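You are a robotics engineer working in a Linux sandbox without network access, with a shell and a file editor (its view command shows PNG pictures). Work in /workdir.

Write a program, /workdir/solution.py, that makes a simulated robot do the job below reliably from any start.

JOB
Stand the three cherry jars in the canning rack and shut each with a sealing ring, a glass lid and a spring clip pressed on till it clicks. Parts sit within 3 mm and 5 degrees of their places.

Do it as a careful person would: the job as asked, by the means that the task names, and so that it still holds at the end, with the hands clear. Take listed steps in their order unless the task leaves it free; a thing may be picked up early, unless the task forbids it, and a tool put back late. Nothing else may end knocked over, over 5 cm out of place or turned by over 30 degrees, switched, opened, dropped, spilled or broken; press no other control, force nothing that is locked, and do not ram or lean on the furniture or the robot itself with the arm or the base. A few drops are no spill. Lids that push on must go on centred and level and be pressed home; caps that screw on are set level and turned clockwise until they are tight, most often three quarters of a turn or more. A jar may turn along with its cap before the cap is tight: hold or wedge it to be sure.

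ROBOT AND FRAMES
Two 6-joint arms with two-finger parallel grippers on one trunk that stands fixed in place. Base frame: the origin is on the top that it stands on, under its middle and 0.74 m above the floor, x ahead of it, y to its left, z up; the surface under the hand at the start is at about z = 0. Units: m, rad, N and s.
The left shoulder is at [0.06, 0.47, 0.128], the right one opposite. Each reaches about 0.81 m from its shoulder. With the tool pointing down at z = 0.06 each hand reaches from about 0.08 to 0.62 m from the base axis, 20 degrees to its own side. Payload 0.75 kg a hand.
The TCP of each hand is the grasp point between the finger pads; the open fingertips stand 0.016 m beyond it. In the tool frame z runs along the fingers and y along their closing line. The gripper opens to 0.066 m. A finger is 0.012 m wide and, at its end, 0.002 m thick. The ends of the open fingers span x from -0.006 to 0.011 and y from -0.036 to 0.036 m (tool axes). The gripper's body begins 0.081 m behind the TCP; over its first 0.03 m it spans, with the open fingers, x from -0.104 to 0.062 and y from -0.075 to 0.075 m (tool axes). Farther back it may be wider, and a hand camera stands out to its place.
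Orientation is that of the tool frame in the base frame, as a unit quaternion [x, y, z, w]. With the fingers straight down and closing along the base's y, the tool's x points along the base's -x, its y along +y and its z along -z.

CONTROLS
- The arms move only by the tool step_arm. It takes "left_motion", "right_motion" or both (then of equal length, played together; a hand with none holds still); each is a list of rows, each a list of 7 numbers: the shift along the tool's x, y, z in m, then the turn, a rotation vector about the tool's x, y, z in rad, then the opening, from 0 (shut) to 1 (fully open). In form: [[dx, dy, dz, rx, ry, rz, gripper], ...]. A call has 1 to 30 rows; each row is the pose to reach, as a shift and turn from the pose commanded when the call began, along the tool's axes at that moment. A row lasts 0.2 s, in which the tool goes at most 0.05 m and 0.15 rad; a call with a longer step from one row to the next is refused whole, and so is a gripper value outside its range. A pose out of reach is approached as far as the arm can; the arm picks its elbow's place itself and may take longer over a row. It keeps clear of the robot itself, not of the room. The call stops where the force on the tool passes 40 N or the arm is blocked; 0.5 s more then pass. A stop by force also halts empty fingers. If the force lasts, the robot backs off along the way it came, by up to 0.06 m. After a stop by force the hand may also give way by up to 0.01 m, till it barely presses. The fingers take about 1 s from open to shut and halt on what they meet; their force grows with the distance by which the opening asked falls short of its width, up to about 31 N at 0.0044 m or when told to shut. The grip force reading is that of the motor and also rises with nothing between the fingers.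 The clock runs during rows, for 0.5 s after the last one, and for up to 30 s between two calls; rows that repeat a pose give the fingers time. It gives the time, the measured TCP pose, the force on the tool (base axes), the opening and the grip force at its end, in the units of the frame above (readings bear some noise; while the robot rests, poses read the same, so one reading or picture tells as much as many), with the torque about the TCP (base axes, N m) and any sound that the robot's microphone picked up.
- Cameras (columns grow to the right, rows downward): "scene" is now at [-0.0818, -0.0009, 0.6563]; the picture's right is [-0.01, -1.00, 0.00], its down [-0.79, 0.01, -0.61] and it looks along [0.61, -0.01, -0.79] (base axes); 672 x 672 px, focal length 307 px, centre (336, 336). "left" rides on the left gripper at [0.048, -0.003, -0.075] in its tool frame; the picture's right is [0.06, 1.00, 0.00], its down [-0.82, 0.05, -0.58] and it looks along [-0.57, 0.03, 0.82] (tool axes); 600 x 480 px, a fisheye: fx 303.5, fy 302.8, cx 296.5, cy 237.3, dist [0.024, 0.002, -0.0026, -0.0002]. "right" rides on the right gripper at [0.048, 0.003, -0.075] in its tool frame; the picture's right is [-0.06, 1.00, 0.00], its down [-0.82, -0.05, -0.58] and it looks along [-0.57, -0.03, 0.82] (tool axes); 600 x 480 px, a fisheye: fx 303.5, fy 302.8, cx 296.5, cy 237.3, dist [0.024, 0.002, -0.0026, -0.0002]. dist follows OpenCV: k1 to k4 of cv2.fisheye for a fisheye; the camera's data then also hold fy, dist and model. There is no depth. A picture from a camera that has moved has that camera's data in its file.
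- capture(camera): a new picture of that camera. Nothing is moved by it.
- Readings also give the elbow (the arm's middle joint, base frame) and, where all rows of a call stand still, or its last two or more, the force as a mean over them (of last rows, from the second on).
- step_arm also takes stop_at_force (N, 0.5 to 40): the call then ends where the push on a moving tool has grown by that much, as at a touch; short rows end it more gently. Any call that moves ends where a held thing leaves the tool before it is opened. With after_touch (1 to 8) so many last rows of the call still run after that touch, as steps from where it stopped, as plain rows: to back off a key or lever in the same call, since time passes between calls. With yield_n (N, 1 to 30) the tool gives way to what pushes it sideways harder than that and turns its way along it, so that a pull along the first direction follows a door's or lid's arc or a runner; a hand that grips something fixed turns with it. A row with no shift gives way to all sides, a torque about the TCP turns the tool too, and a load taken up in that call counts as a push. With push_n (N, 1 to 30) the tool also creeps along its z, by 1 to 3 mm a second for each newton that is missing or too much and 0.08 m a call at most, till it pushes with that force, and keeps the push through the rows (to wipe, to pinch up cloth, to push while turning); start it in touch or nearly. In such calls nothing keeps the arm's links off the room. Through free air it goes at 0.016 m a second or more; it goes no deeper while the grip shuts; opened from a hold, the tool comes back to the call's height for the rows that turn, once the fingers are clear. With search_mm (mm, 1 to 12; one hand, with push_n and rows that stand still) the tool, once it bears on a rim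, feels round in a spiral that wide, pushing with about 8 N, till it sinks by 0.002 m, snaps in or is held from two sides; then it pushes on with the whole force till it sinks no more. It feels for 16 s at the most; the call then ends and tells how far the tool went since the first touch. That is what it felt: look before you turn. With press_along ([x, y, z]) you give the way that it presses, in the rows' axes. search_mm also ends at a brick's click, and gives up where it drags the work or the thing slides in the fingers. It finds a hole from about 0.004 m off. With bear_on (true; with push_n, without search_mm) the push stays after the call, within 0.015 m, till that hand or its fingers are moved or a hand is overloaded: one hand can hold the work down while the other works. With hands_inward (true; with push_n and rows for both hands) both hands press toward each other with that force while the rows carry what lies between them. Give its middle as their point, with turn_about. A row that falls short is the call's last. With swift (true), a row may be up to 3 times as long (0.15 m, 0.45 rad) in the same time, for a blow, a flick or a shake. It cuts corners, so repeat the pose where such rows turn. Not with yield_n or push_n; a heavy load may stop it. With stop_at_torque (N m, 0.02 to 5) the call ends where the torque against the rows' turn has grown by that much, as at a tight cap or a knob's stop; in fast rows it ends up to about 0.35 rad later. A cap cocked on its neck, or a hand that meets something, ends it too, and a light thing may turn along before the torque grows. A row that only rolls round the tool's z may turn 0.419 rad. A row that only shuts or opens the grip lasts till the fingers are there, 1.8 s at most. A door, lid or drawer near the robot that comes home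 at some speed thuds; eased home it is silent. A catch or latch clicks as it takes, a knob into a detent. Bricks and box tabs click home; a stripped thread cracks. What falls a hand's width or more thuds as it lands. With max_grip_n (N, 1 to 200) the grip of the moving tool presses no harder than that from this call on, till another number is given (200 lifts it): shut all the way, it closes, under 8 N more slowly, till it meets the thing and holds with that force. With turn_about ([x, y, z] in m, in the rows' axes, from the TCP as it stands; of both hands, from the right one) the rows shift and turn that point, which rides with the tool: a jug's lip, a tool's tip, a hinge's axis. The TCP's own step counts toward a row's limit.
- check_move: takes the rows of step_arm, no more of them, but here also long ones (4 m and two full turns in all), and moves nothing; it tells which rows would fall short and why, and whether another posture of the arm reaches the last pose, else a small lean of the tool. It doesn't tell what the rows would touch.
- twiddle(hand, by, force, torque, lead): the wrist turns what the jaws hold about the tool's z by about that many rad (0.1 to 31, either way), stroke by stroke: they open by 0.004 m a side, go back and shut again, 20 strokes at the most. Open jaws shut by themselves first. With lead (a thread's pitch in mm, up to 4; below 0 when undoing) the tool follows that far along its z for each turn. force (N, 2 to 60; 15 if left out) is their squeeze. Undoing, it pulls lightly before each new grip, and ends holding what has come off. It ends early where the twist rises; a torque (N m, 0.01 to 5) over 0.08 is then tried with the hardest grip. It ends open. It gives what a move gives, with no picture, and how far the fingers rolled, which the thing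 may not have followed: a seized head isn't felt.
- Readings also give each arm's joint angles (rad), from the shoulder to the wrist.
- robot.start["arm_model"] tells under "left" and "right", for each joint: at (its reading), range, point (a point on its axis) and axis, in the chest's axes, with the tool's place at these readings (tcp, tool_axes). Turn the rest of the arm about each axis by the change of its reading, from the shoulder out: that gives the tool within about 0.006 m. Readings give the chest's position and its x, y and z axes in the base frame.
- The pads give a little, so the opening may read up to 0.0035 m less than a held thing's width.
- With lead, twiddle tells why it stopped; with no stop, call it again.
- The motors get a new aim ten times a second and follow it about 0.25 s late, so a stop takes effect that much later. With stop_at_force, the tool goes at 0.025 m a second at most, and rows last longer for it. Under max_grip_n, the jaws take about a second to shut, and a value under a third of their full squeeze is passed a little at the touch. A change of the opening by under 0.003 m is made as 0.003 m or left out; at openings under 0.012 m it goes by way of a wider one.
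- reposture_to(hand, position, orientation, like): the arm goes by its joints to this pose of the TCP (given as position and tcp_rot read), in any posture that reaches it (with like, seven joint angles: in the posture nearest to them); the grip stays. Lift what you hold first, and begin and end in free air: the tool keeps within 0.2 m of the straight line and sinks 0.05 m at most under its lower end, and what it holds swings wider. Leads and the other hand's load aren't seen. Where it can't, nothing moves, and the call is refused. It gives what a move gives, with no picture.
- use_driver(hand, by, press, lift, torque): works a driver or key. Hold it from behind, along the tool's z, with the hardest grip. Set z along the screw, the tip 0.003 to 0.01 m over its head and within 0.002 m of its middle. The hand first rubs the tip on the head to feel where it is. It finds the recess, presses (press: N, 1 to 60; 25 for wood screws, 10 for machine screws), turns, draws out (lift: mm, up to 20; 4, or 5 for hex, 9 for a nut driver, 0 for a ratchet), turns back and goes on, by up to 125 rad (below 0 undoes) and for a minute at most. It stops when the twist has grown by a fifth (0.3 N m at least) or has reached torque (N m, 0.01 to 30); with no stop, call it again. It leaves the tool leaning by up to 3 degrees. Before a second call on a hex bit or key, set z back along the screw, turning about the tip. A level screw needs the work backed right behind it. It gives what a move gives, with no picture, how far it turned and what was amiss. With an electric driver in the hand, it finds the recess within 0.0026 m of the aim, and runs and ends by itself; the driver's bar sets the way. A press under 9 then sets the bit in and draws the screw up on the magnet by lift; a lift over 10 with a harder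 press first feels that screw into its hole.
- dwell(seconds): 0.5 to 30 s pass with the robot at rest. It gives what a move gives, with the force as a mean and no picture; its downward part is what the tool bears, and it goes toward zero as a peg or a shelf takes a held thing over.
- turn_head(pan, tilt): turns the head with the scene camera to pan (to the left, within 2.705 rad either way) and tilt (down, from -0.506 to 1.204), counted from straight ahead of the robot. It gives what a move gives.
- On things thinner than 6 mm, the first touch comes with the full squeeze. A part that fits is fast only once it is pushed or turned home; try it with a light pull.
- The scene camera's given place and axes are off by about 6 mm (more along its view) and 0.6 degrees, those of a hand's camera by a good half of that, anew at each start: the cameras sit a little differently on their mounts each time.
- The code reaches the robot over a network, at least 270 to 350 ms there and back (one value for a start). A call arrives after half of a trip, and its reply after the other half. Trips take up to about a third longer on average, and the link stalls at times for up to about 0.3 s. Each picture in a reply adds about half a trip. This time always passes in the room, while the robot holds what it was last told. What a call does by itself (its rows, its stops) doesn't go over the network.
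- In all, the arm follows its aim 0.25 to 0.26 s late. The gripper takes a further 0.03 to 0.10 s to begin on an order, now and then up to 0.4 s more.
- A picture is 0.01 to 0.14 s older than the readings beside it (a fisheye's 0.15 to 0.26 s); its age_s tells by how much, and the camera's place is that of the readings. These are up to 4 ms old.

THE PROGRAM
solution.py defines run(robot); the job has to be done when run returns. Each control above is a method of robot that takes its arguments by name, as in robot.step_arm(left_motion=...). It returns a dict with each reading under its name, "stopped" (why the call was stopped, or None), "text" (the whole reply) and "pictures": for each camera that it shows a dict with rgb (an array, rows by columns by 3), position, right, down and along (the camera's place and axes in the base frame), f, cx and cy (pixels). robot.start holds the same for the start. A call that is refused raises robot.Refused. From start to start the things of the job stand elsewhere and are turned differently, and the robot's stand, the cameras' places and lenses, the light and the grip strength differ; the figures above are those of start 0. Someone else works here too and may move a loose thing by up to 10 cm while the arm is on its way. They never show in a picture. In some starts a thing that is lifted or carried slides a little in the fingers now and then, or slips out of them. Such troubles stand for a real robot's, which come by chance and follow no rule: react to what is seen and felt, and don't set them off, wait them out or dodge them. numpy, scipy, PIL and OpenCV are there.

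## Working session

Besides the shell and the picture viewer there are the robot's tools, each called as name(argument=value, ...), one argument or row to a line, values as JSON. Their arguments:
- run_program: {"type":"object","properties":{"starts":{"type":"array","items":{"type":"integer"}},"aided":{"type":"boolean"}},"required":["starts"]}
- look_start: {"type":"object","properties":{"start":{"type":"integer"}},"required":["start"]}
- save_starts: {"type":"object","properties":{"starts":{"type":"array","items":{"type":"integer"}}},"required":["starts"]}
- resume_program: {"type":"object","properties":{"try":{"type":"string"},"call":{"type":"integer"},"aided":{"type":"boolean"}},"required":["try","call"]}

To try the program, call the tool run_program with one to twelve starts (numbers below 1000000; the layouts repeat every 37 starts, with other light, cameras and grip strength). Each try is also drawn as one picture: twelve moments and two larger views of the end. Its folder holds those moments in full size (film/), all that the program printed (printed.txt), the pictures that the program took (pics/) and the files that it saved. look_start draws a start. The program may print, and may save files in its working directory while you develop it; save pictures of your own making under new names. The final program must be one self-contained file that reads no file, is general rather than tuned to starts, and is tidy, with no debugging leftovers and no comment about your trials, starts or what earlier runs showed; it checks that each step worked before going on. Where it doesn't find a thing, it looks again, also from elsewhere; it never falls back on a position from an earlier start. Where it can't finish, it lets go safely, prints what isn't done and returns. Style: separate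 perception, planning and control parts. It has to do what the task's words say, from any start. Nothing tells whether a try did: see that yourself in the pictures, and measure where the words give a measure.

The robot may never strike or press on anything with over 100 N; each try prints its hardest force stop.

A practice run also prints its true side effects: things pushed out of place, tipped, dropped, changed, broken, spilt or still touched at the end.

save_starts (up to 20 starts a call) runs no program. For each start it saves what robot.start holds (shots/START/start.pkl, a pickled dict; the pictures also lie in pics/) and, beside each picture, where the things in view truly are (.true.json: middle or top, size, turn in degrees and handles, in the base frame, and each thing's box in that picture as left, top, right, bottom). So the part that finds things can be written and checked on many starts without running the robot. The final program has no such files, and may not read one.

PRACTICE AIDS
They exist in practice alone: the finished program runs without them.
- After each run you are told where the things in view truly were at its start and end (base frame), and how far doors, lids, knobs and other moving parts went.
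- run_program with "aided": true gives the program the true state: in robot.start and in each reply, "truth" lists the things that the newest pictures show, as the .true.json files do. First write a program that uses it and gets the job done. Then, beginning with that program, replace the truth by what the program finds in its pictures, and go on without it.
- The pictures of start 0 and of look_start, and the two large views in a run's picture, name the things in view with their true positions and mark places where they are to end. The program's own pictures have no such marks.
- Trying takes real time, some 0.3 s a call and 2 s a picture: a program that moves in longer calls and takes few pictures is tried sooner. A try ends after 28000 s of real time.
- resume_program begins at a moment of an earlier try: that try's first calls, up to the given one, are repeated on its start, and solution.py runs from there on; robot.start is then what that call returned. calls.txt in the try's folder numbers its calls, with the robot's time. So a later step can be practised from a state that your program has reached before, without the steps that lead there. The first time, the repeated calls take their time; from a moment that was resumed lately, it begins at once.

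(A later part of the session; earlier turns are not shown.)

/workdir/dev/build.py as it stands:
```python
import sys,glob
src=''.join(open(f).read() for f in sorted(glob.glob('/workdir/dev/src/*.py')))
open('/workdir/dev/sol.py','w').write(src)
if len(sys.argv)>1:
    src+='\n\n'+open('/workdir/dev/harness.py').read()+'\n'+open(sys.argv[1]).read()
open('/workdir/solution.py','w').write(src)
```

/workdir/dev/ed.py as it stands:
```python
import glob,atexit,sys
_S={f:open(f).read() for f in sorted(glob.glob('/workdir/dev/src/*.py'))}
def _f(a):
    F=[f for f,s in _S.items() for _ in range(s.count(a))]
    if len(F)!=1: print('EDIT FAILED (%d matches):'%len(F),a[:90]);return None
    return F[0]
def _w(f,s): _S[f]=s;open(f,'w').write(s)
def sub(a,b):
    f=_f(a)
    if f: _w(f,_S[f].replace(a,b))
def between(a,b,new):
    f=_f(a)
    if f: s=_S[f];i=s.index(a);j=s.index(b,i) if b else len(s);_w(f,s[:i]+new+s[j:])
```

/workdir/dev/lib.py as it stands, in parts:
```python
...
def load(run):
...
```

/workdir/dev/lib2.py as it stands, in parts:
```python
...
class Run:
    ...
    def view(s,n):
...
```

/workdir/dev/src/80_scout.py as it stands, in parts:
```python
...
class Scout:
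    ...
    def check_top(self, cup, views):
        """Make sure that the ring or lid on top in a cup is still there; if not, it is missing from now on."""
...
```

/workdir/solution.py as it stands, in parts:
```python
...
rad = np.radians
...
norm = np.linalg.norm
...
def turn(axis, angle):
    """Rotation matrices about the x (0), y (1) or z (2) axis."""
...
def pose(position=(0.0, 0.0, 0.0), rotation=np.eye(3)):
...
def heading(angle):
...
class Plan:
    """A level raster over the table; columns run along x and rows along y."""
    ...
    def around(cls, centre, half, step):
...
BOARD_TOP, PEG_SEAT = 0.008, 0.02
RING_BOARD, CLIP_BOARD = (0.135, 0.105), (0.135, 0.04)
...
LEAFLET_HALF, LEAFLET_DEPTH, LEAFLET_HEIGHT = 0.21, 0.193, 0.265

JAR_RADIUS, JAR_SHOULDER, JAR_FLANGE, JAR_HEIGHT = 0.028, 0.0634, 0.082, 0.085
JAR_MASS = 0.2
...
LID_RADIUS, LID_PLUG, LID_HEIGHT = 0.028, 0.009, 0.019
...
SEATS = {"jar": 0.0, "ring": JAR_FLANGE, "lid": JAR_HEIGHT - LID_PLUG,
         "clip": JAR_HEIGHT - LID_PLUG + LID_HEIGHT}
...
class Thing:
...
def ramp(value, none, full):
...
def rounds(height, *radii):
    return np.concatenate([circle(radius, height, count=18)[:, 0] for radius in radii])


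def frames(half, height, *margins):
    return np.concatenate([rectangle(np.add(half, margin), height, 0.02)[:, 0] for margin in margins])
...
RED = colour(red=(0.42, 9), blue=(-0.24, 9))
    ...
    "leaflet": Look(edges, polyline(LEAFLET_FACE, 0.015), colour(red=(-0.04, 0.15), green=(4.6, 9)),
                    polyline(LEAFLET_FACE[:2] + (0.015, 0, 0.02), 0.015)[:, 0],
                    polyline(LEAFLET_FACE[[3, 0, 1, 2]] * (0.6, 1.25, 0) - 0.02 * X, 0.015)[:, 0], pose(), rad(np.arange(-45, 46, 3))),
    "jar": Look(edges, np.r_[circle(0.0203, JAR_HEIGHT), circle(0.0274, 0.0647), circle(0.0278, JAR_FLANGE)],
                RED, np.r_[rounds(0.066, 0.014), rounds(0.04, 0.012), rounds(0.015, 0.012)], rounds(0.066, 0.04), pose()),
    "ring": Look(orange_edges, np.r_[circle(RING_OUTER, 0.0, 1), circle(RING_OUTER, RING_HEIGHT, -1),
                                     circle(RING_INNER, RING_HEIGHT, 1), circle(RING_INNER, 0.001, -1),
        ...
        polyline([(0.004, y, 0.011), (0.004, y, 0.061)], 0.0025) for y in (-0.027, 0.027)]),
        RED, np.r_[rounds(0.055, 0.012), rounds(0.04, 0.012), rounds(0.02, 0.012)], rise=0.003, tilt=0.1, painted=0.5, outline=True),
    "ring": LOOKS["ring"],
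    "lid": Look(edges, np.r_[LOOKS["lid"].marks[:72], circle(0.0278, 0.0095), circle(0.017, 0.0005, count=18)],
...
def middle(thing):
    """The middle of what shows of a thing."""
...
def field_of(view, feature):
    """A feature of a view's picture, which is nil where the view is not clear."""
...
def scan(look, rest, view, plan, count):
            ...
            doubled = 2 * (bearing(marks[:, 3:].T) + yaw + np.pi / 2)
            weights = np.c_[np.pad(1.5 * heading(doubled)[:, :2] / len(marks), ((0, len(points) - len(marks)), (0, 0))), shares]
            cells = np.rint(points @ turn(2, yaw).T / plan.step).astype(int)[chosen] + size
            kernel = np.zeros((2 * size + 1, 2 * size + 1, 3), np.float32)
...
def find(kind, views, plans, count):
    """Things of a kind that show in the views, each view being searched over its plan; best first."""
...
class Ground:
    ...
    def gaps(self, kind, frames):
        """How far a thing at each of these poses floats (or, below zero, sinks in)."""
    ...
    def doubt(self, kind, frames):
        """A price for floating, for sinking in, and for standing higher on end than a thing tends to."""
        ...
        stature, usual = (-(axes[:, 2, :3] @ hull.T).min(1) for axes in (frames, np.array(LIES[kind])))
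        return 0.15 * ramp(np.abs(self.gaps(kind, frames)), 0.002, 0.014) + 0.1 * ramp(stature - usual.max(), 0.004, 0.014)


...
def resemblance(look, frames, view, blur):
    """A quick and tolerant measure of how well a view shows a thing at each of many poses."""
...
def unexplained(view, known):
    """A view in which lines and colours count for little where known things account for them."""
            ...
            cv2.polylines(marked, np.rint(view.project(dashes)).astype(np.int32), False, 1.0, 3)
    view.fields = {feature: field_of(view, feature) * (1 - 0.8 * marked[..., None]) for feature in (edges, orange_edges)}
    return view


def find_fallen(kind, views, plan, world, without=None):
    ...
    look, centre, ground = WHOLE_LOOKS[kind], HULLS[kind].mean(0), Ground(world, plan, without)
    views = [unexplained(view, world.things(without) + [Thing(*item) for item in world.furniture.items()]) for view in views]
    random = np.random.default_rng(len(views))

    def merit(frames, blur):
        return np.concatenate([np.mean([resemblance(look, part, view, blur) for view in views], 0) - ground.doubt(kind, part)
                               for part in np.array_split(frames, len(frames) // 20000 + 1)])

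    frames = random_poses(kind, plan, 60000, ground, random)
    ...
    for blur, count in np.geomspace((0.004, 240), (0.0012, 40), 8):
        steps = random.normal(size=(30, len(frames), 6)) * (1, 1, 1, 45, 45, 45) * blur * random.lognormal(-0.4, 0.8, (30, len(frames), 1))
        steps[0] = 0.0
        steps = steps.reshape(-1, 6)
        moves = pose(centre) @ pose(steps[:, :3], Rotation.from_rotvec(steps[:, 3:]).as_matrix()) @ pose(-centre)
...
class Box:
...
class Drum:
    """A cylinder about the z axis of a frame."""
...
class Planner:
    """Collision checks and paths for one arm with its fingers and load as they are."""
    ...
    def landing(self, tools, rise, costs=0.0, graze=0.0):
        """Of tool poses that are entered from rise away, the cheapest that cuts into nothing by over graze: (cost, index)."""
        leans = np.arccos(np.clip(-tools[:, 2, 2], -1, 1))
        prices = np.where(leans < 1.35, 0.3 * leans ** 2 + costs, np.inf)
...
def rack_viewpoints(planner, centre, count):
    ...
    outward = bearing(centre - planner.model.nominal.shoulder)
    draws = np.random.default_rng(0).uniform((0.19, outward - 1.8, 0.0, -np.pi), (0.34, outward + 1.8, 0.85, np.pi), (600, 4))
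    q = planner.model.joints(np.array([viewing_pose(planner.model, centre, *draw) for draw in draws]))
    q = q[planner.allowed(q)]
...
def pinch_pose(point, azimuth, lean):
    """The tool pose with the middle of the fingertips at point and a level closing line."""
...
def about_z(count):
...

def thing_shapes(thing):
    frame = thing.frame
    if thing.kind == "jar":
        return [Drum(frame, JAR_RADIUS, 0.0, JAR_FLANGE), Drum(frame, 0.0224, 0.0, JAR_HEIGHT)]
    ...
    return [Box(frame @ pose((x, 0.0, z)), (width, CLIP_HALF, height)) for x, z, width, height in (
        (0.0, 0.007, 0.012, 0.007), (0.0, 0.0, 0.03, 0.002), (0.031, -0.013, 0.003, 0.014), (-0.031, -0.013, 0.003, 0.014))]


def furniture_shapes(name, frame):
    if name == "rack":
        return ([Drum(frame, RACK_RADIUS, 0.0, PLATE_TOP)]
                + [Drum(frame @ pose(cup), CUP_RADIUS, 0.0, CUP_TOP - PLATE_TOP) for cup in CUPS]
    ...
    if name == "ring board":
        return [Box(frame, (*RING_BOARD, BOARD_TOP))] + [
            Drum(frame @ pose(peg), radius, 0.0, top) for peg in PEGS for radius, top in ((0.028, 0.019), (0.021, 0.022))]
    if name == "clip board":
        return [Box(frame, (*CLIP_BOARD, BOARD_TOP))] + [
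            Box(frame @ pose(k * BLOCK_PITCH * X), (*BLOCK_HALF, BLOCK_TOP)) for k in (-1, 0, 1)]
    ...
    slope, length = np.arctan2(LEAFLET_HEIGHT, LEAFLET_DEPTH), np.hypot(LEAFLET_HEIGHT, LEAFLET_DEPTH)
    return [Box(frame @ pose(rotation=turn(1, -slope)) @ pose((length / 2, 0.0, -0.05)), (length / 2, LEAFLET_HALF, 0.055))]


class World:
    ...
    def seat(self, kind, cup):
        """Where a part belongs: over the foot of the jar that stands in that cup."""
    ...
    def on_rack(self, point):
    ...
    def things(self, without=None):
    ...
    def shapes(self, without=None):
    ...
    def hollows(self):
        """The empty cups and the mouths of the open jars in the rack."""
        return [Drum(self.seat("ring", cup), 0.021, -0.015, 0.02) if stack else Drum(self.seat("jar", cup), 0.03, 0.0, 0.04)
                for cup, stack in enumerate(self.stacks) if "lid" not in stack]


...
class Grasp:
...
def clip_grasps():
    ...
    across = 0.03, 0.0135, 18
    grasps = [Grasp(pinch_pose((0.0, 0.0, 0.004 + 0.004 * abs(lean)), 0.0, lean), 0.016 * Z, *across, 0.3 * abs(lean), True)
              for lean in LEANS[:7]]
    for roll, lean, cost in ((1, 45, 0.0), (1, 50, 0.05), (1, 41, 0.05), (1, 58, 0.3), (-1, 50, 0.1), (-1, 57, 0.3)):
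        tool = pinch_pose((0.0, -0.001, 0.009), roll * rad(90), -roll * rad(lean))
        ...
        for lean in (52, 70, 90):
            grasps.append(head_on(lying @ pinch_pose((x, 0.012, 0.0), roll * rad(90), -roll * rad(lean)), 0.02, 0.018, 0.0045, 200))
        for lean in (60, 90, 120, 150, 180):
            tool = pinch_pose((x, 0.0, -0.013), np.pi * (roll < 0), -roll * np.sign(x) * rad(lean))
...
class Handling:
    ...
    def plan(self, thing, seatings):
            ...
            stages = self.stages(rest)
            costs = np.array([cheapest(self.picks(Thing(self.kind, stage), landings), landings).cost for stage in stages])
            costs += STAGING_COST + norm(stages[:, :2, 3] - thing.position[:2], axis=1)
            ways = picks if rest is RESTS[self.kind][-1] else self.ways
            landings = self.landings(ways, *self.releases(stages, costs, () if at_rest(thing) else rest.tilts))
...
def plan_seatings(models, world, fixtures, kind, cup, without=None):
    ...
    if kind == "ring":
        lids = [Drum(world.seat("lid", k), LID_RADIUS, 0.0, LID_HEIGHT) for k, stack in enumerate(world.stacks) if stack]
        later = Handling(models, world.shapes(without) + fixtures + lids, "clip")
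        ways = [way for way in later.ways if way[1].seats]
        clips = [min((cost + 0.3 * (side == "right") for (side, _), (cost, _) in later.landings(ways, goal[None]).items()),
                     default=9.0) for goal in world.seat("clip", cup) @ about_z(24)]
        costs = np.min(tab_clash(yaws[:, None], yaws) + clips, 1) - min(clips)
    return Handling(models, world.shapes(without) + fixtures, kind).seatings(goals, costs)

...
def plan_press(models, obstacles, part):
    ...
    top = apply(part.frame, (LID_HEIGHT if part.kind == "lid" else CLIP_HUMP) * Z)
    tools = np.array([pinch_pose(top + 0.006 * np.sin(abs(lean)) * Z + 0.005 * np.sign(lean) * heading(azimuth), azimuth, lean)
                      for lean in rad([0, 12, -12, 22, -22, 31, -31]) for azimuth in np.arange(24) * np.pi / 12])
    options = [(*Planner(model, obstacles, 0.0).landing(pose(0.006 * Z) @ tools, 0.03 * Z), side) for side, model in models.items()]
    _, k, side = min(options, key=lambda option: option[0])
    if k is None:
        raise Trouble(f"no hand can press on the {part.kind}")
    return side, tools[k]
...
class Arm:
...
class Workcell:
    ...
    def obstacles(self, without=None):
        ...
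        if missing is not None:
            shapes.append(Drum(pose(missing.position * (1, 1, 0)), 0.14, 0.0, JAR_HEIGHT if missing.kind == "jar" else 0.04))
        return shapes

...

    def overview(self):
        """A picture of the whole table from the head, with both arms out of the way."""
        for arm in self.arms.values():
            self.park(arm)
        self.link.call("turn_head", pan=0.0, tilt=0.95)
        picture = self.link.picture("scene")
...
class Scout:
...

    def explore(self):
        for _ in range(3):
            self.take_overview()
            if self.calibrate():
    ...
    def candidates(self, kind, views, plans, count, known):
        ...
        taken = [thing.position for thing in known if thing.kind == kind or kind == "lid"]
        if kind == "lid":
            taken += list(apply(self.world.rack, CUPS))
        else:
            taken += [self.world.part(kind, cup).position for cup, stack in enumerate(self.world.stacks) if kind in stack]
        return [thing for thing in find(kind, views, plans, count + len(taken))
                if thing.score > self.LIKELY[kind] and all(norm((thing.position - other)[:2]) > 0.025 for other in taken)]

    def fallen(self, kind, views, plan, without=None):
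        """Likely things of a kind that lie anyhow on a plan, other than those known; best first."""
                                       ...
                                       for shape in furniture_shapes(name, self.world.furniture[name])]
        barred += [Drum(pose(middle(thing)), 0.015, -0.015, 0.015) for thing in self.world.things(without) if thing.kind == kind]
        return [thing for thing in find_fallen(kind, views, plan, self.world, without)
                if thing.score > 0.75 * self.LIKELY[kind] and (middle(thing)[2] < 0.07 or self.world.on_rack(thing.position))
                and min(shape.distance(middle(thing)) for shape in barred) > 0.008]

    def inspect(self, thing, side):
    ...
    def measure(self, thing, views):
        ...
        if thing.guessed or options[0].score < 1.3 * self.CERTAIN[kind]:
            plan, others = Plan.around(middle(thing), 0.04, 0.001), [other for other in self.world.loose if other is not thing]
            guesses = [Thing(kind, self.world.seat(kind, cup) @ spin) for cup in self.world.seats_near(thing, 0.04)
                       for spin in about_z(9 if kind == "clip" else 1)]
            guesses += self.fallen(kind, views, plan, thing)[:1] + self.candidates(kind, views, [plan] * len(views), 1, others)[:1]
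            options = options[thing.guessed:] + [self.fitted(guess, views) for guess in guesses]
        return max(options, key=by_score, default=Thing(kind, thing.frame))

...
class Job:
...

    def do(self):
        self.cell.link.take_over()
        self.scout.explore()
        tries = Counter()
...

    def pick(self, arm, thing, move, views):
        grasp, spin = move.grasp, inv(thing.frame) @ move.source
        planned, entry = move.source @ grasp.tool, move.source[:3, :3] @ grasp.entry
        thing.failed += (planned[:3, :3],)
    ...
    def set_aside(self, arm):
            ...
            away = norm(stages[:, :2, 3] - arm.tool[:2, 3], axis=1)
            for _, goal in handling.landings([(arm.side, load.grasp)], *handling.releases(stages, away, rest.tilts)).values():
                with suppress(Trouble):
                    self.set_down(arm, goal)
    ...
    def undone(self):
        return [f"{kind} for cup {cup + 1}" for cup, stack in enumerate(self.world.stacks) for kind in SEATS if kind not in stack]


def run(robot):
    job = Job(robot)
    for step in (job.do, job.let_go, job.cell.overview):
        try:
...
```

```bash
cd /workdir/dev; cat > /tmp/e4.py <<'E'
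exec(open('/workdir/dev/ed.py').read())
sub('''        if kind == "lid":
            self.scout.check_ring(cup, views)
''','''        if kind in ("lid", "clip"):
            self.scout.check_top(cup, views)
''')
sub("JAR_RADIUS, JAR_SHOULDER, JAR_FLANGE, JAR_HEIGHT = 0.028, 0.0634, 0.082, 0.085","JAR_RADIUS, JAR_FLANGE, JAR_HEIGHT = 0.028, 0.082, 0.085")
sub('''0.015)[:, 0], pose(), rad(np.arange(-45, 46, 3))),''','''0.015)[:, 0],
                    pose(), rad(np.arange(-45, 46, 3))),''')
sub('''                RED, np.r_[rounds(0.066, 0.014), rounds(0.04, 0.012), rounds(0.015, 0.012)], rounds(0.066, 0.04), pose()),''',
'''                RED, np.r_[rounds(0.066, 0.014), rounds(0.04, 0.012), rounds(0.015, 0.012)],
                rounds(0.066, 0.04), pose()),''')
sub('''rounds(0.02, 0.012)], rise=0.003, tilt=0.1, painted=0.5, outline=True),''','''rounds(0.02, 0.012)],
        rise=0.003, tilt=0.1, painted=0.5, outline=True),''')
sub('''            weights = np.c_[np.pad(1.5 * heading(doubled)[:, :2] / len(marks), ((0, len(points) - len(marks)), (0, 0))), shares]
''','''            directions = 1.5 * heading(doubled)[:, :2] / len(marks)
            weights = np.c_[np.pad(directions, ((0, len(points) - len(marks)), (0, 0))), shares]
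''')
sub('''        return 0.15 * ramp(np.abs(self.gaps(kind, frames)), 0.002, 0.014) + 0.1 * ramp(stature - usual.max(), 0.004, 0.014)
''','''        return (0.15 * ramp(np.abs(self.gaps(kind, frames)), 0.002, 0.014)
                + 0.1 * ramp(stature - usual.max(), 0.004, 0.014))
''')
sub('''    view.fields = {feature: field_of(view, feature) * (1 - 0.8 * marked[..., None]) for feature in (edges, orange_edges)}
''','''    weight = 1 - 0.8 * marked[..., None]
    view.fields = {feature: field_of(view, feature) * weight for feature in (edges, orange_edges)}
''')
sub('''    views = [unexplained(view, world.things(without) + [Thing(*item) for item in world.furniture.items()]) for view in views]
''','''    known = world.things(without) + [Thing(*item) for item in world.furniture.items()]
    views = [unexplained(view, known) for view in views]
''')
sub('''        return np.concatenate([np.mean([resemblance(look, part, view, blur) for view in views], 0) - ground.doubt(kind, part)
                               for part in np.array_split(frames, len(frames) // 20000 + 1)])
''','''        return np.concatenate([
            np.mean([resemblance(look, part, view, blur) for view in views], 0) - ground.doubt(kind, part)
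            for part in np.array_split(frames, len(frames) // 20000 + 1)])
''')
sub('''        steps = random.normal(size=(30, len(frames), 6)) * (1, 1, 1, 45, 45, 45) * blur * random.lognormal(-0.4, 0.8, (30, len(frames), 1))
''','''        steps = random.normal(size=(30, len(frames), 6)) * (1, 1, 1, 45, 45, 45) * blur
        steps *= random.lognormal(-0.4, 0.8, (30, len(frames), 1))
''')
sub('''        """Of tool poses that are entered from rise away, the cheapest that cuts into nothing by over graze: (cost, index)."""
''','''        """Cost and index of the cheapest tool pose that, entered from rise away, cuts into nothing by over graze."""
''')
sub('''    draws = np.random.default_rng(0).uniform((0.19, outward - 1.8, 0.0, -np.pi), (0.34, outward + 1.8, 0.85, np.pi), (600, 4))
''','''    low, high = (0.19, outward - 1.8, 0.0, -np.pi), (0.34, outward + 1.8, 0.85, np.pi)
    draws = np.random.default_rng(0).uniform(low, high, (600, 4))
''')
sub('''        (0.0, 0.007, 0.012, 0.007), (0.0, 0.0, 0.03, 0.002), (0.031, -0.013, 0.003, 0.014), (-0.031, -0.013, 0.003, 0.014))]
''','''        (0.0, 0.007, 0.012, 0.007), (0.0, 0.0, 0.03, 0.002),
        (0.031, -0.013, 0.003, 0.014), (-0.031, -0.013, 0.003, 0.014))]
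''')
sub('''        return [Box(frame, (*RING_BOARD, BOARD_TOP))] + [
            Drum(frame @ pose(peg), radius, 0.0, top) for peg in PEGS for radius, top in ((0.028, 0.019), (0.021, 0.022))]
''','''        return [Box(frame, (*RING_BOARD, BOARD_TOP))] + [
            Drum(frame @ pose(peg), radius, 0.0, top)
            for peg in PEGS for radius, top in ((0.028, 0.019), (0.021, 0.022))]
''')
sub('''    return [Box(frame @ pose(rotation=turn(1, -slope)) @ pose((length / 2, 0.0, -0.05)), (length / 2, LEAFLET_HALF, 0.055))]
''','''    face = frame @ pose(rotation=turn(1, -slope))
    return [Box(face @ pose((length / 2, 0.0, -0.05)), (length / 2, LEAFLET_HALF, 0.055))]
''')
sub('''        return [Drum(self.seat("ring", cup), 0.021, -0.015, 0.02) if stack else Drum(self.seat("jar", cup), 0.03, 0.0, 0.04)
''','''        return [Drum(self.seat("ring", cup), 0.021, -0.015, 0.02) if stack
                else Drum(self.seat("jar", cup), 0.03, 0.0, 0.04)
''')
sub('''    grasps = [Grasp(pinch_pose((0.0, 0.0, 0.004 + 0.004 * abs(lean)), 0.0, lean), 0.016 * Z, *across, 0.3 * abs(lean), True)
              for lean in LEANS[:7]]
''','''    grasps = [Grasp(pinch_pose((0.0, 0.0, 0.004 + 0.004 * abs(lean)), 0.0, lean), 0.016 * Z, *across,
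                    0.3 * abs(lean), True) for lean in LEANS[:7]]
''')
sub('''            grasps.append(head_on(lying @ pinch_pose((x, 0.012, 0.0), roll * rad(90), -roll * rad(lean)), 0.02, 0.018, 0.0045, 200))
''','''            tool = lying @ pinch_pose((x, 0.012, 0.0), roll * rad(90), -roll * rad(lean))
            grasps.append(head_on(tool, 0.02, 0.018, 0.0045, 200))
''')
sub('''            costs = np.array([cheapest(self.picks(Thing(self.kind, stage), landings), landings).cost for stage in stages])
''','''            costs = np.array([cheapest(self.picks(Thing(self.kind, stage), landings), landings).cost
                              for stage in stages])
''')
sub('''        lids = [Drum(world.seat("lid", k), LID_RADIUS, 0.0, LID_HEIGHT) for k, stack in enumerate(world.stacks) if stack]
''','''        lids = [Drum(world.seat("lid", k), LID_RADIUS, 0.0, LID_HEIGHT)
                for k, stack in enumerate(world.stacks) if stack]
''')
sub('''        clips = [min((cost + 0.3 * (side == "right") for (side, _), (cost, _) in later.landings(ways, goal[None]).items()),
                     default=9.0) for goal in world.seat("clip", cup) @ about_z(24)]
''','''        clips = [min((cost + 0.3 * (side == "right")
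                      for (side, _), (cost, _) in later.landings(ways, goal[None]).items()), default=9.0)
                 for goal in world.seat("clip", cup) @ about_z(24)]
''')
sub('''    tools = np.array([pinch_pose(top + 0.006 * np.sin(abs(lean)) * Z + 0.005 * np.sign(lean) * heading(azimuth), azimuth, lean)
                      for lean in rad([0, 12, -12, 22, -22, 31, -31]) for azimuth in np.arange(24) * np.pi / 12])
    options = [(*Planner(model, obstacles, 0.0).landing(pose(0.006 * Z) @ tools, 0.03 * Z), side) for side, model in models.items()]
''','''    tools = np.array([
        pinch_pose(top + 0.006 * np.sin(abs(lean)) * Z + 0.005 * np.sign(lean) * heading(azimuth), azimuth, lean)
        for lean in LEANS[:7] for azimuth in np.arange(24) * np.pi / 12])
    options = [(*Planner(model, obstacles, 0.0).landing(pose(0.006 * Z) @ tools, 0.03 * Z), side)
               for side, model in models.items()]
''')
sub('''            shapes.append(Drum(pose(missing.position * (1, 1, 0)), 0.14, 0.0, JAR_HEIGHT if missing.kind == "jar" else 0.04))
''','''            height = JAR_HEIGHT if missing.kind == "jar" else 0.04
            shapes.append(Drum(pose(missing.position * (1, 1, 0)), 0.14, 0.0, height))
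''')
sub('''            taken += [self.world.part(kind, cup).position for cup, stack in enumerate(self.world.stacks) if kind in stack]
        return [thing for thing in find(kind, views, plans, count + len(taken))
                if thing.score > self.LIKELY[kind] and all(norm((thing.position - other)[:2]) > 0.025 for other in taken)]
''','''            taken += [self.world.part(kind, cup).position
                      for cup, stack in enumerate(self.world.stacks) if kind in stack]
        return [thing for thing in find(kind, views, plans, count + len(taken)) if thing.score > self.LIKELY[kind]
                and all(norm((thing.position - other)[:2]) > 0.025 for other in taken)]
''')
sub('''        barred += [Drum(pose(middle(thing)), 0.015, -0.015, 0.015) for thing in self.world.things(without) if thing.kind == kind]
''','''        barred += [Drum(pose(middle(thing)), 0.015, -0.015, 0.015)
                   for thing in self.world.things(without) if thing.kind == kind]
''')
sub('''                if thing.score > 0.75 * self.LIKELY[kind] and (middle(thing)[2] < 0.07 or self.world.on_rack(thing.position))
''','''                if thing.score > 0.75 * self.LIKELY[kind]
                and (middle(thing)[2] < 0.07 or self.world.on_rack(thing.position))
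''')
sub('''            plan, others = Plan.around(middle(thing), 0.04, 0.001), [other for other in self.world.loose if other is not thing]
''','''            plan = Plan.around(middle(thing), 0.04, 0.001)
            others = [other for other in self.world.loose if other is not thing]
''')
sub('''            guesses += self.fallen(kind, views, plan, thing)[:1] + self.candidates(kind, views, [plan] * len(views), 1, others)[:1]
''','''            guesses += self.fallen(kind, views, plan, thing)[:1]
            guesses += self.candidates(kind, views, [plan] * len(views), 1, others)[:1]
''')
sub('''            for _, goal in handling.landings([(arm.side, load.grasp)], *handling.releases(stages, away, rest.tilts)).values():
''','''            releases = handling.releases(stages, away, rest.tilts)
            for _, goal in handling.landings([(arm.side, load.grasp)], *releases).values():
''')
sub('''        return [f"{kind} for cup {cup + 1}" for cup, stack in enumerate(self.world.stacks) for kind in SEATS if kind not in stack]
''','''        return [f"{kind} for cup {cup + 1}"
                for cup, stack in enumerate(self.world.stacks) for kind in SEATS if kind not in stack]
''')
sub('''    def overview(self):
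        """A picture of the whole table from the head, with both arms out of the way."""
        for arm in self.arms.values():
            self.park(arm)
''','''    def withdraw(self):
        """Take both hands clear of everything."""
        for arm in self.arms.values():
            self.park(arm)

    def overview(self):
        """A picture of the whole table from the head, with both arms out of the way."""
        self.withdraw()
''')
sub("(job.do, job.let_go, job.cell.overview)","(job.do, job.let_go, job.cell.withdraw)")
sub('''    def explore(self):
''','''    def explore(self):
        """Learn the arms' errors at the rack, then look over the whole table for the parts."""
''')
sub('''    def do(self):
''','''    def do(self):
        """Go on till no step is left that is worth another try."""
''')
sub('''    def pick(self, arm, thing, move, views):
''','''    def pick(self, arm, thing, move, views):
        """Grip a thing as the move has it, and lift it."""
''')
sub('''def thing_shapes(thing):
''','''def thing_shapes(thing):
    """A part as an obstacle."""
''')
sub('''def furniture_shapes(name, frame):
''','''def furniture_shapes(name, frame):
    """The rack, a board, the pot or the leaflet as an obstacle."""
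''')
E
python3 /tmp/e4.py; awk 'length>120{print FILENAME": "FNR": "length}' src/*.py; python3 build.py; cd ..; python3 -m py_compile solution.py; wc solution.py; grep -n -i -E "truth|open\(|pickle|start [0-9]|trial|debug" solution.py | head
```

```text
  2561  14542 124205 solution.py
396:        trials = scale * (local @ turn(2, angle))[:, :2] + shifts
397:        cells = np.clip(np.rint((trials - plan.low) / plan.step).astype(int), 0, len(reward) - 1)
400:            best, moved = scores.max(), trials[scores.argmax()]
411:    trial = copy.copy(view)
418:            lambda step: (view.project(holes[index[good]], trial.camera @ small_pose(step))
420:        trial.camera = trial.camera @ small_pose(fit.x)
421:        local = apply(inv(rack), trial.on_level(pixels, PLATE_TOP))[:, :2]
424:    return index[good], pixels[good], trial.camera
```

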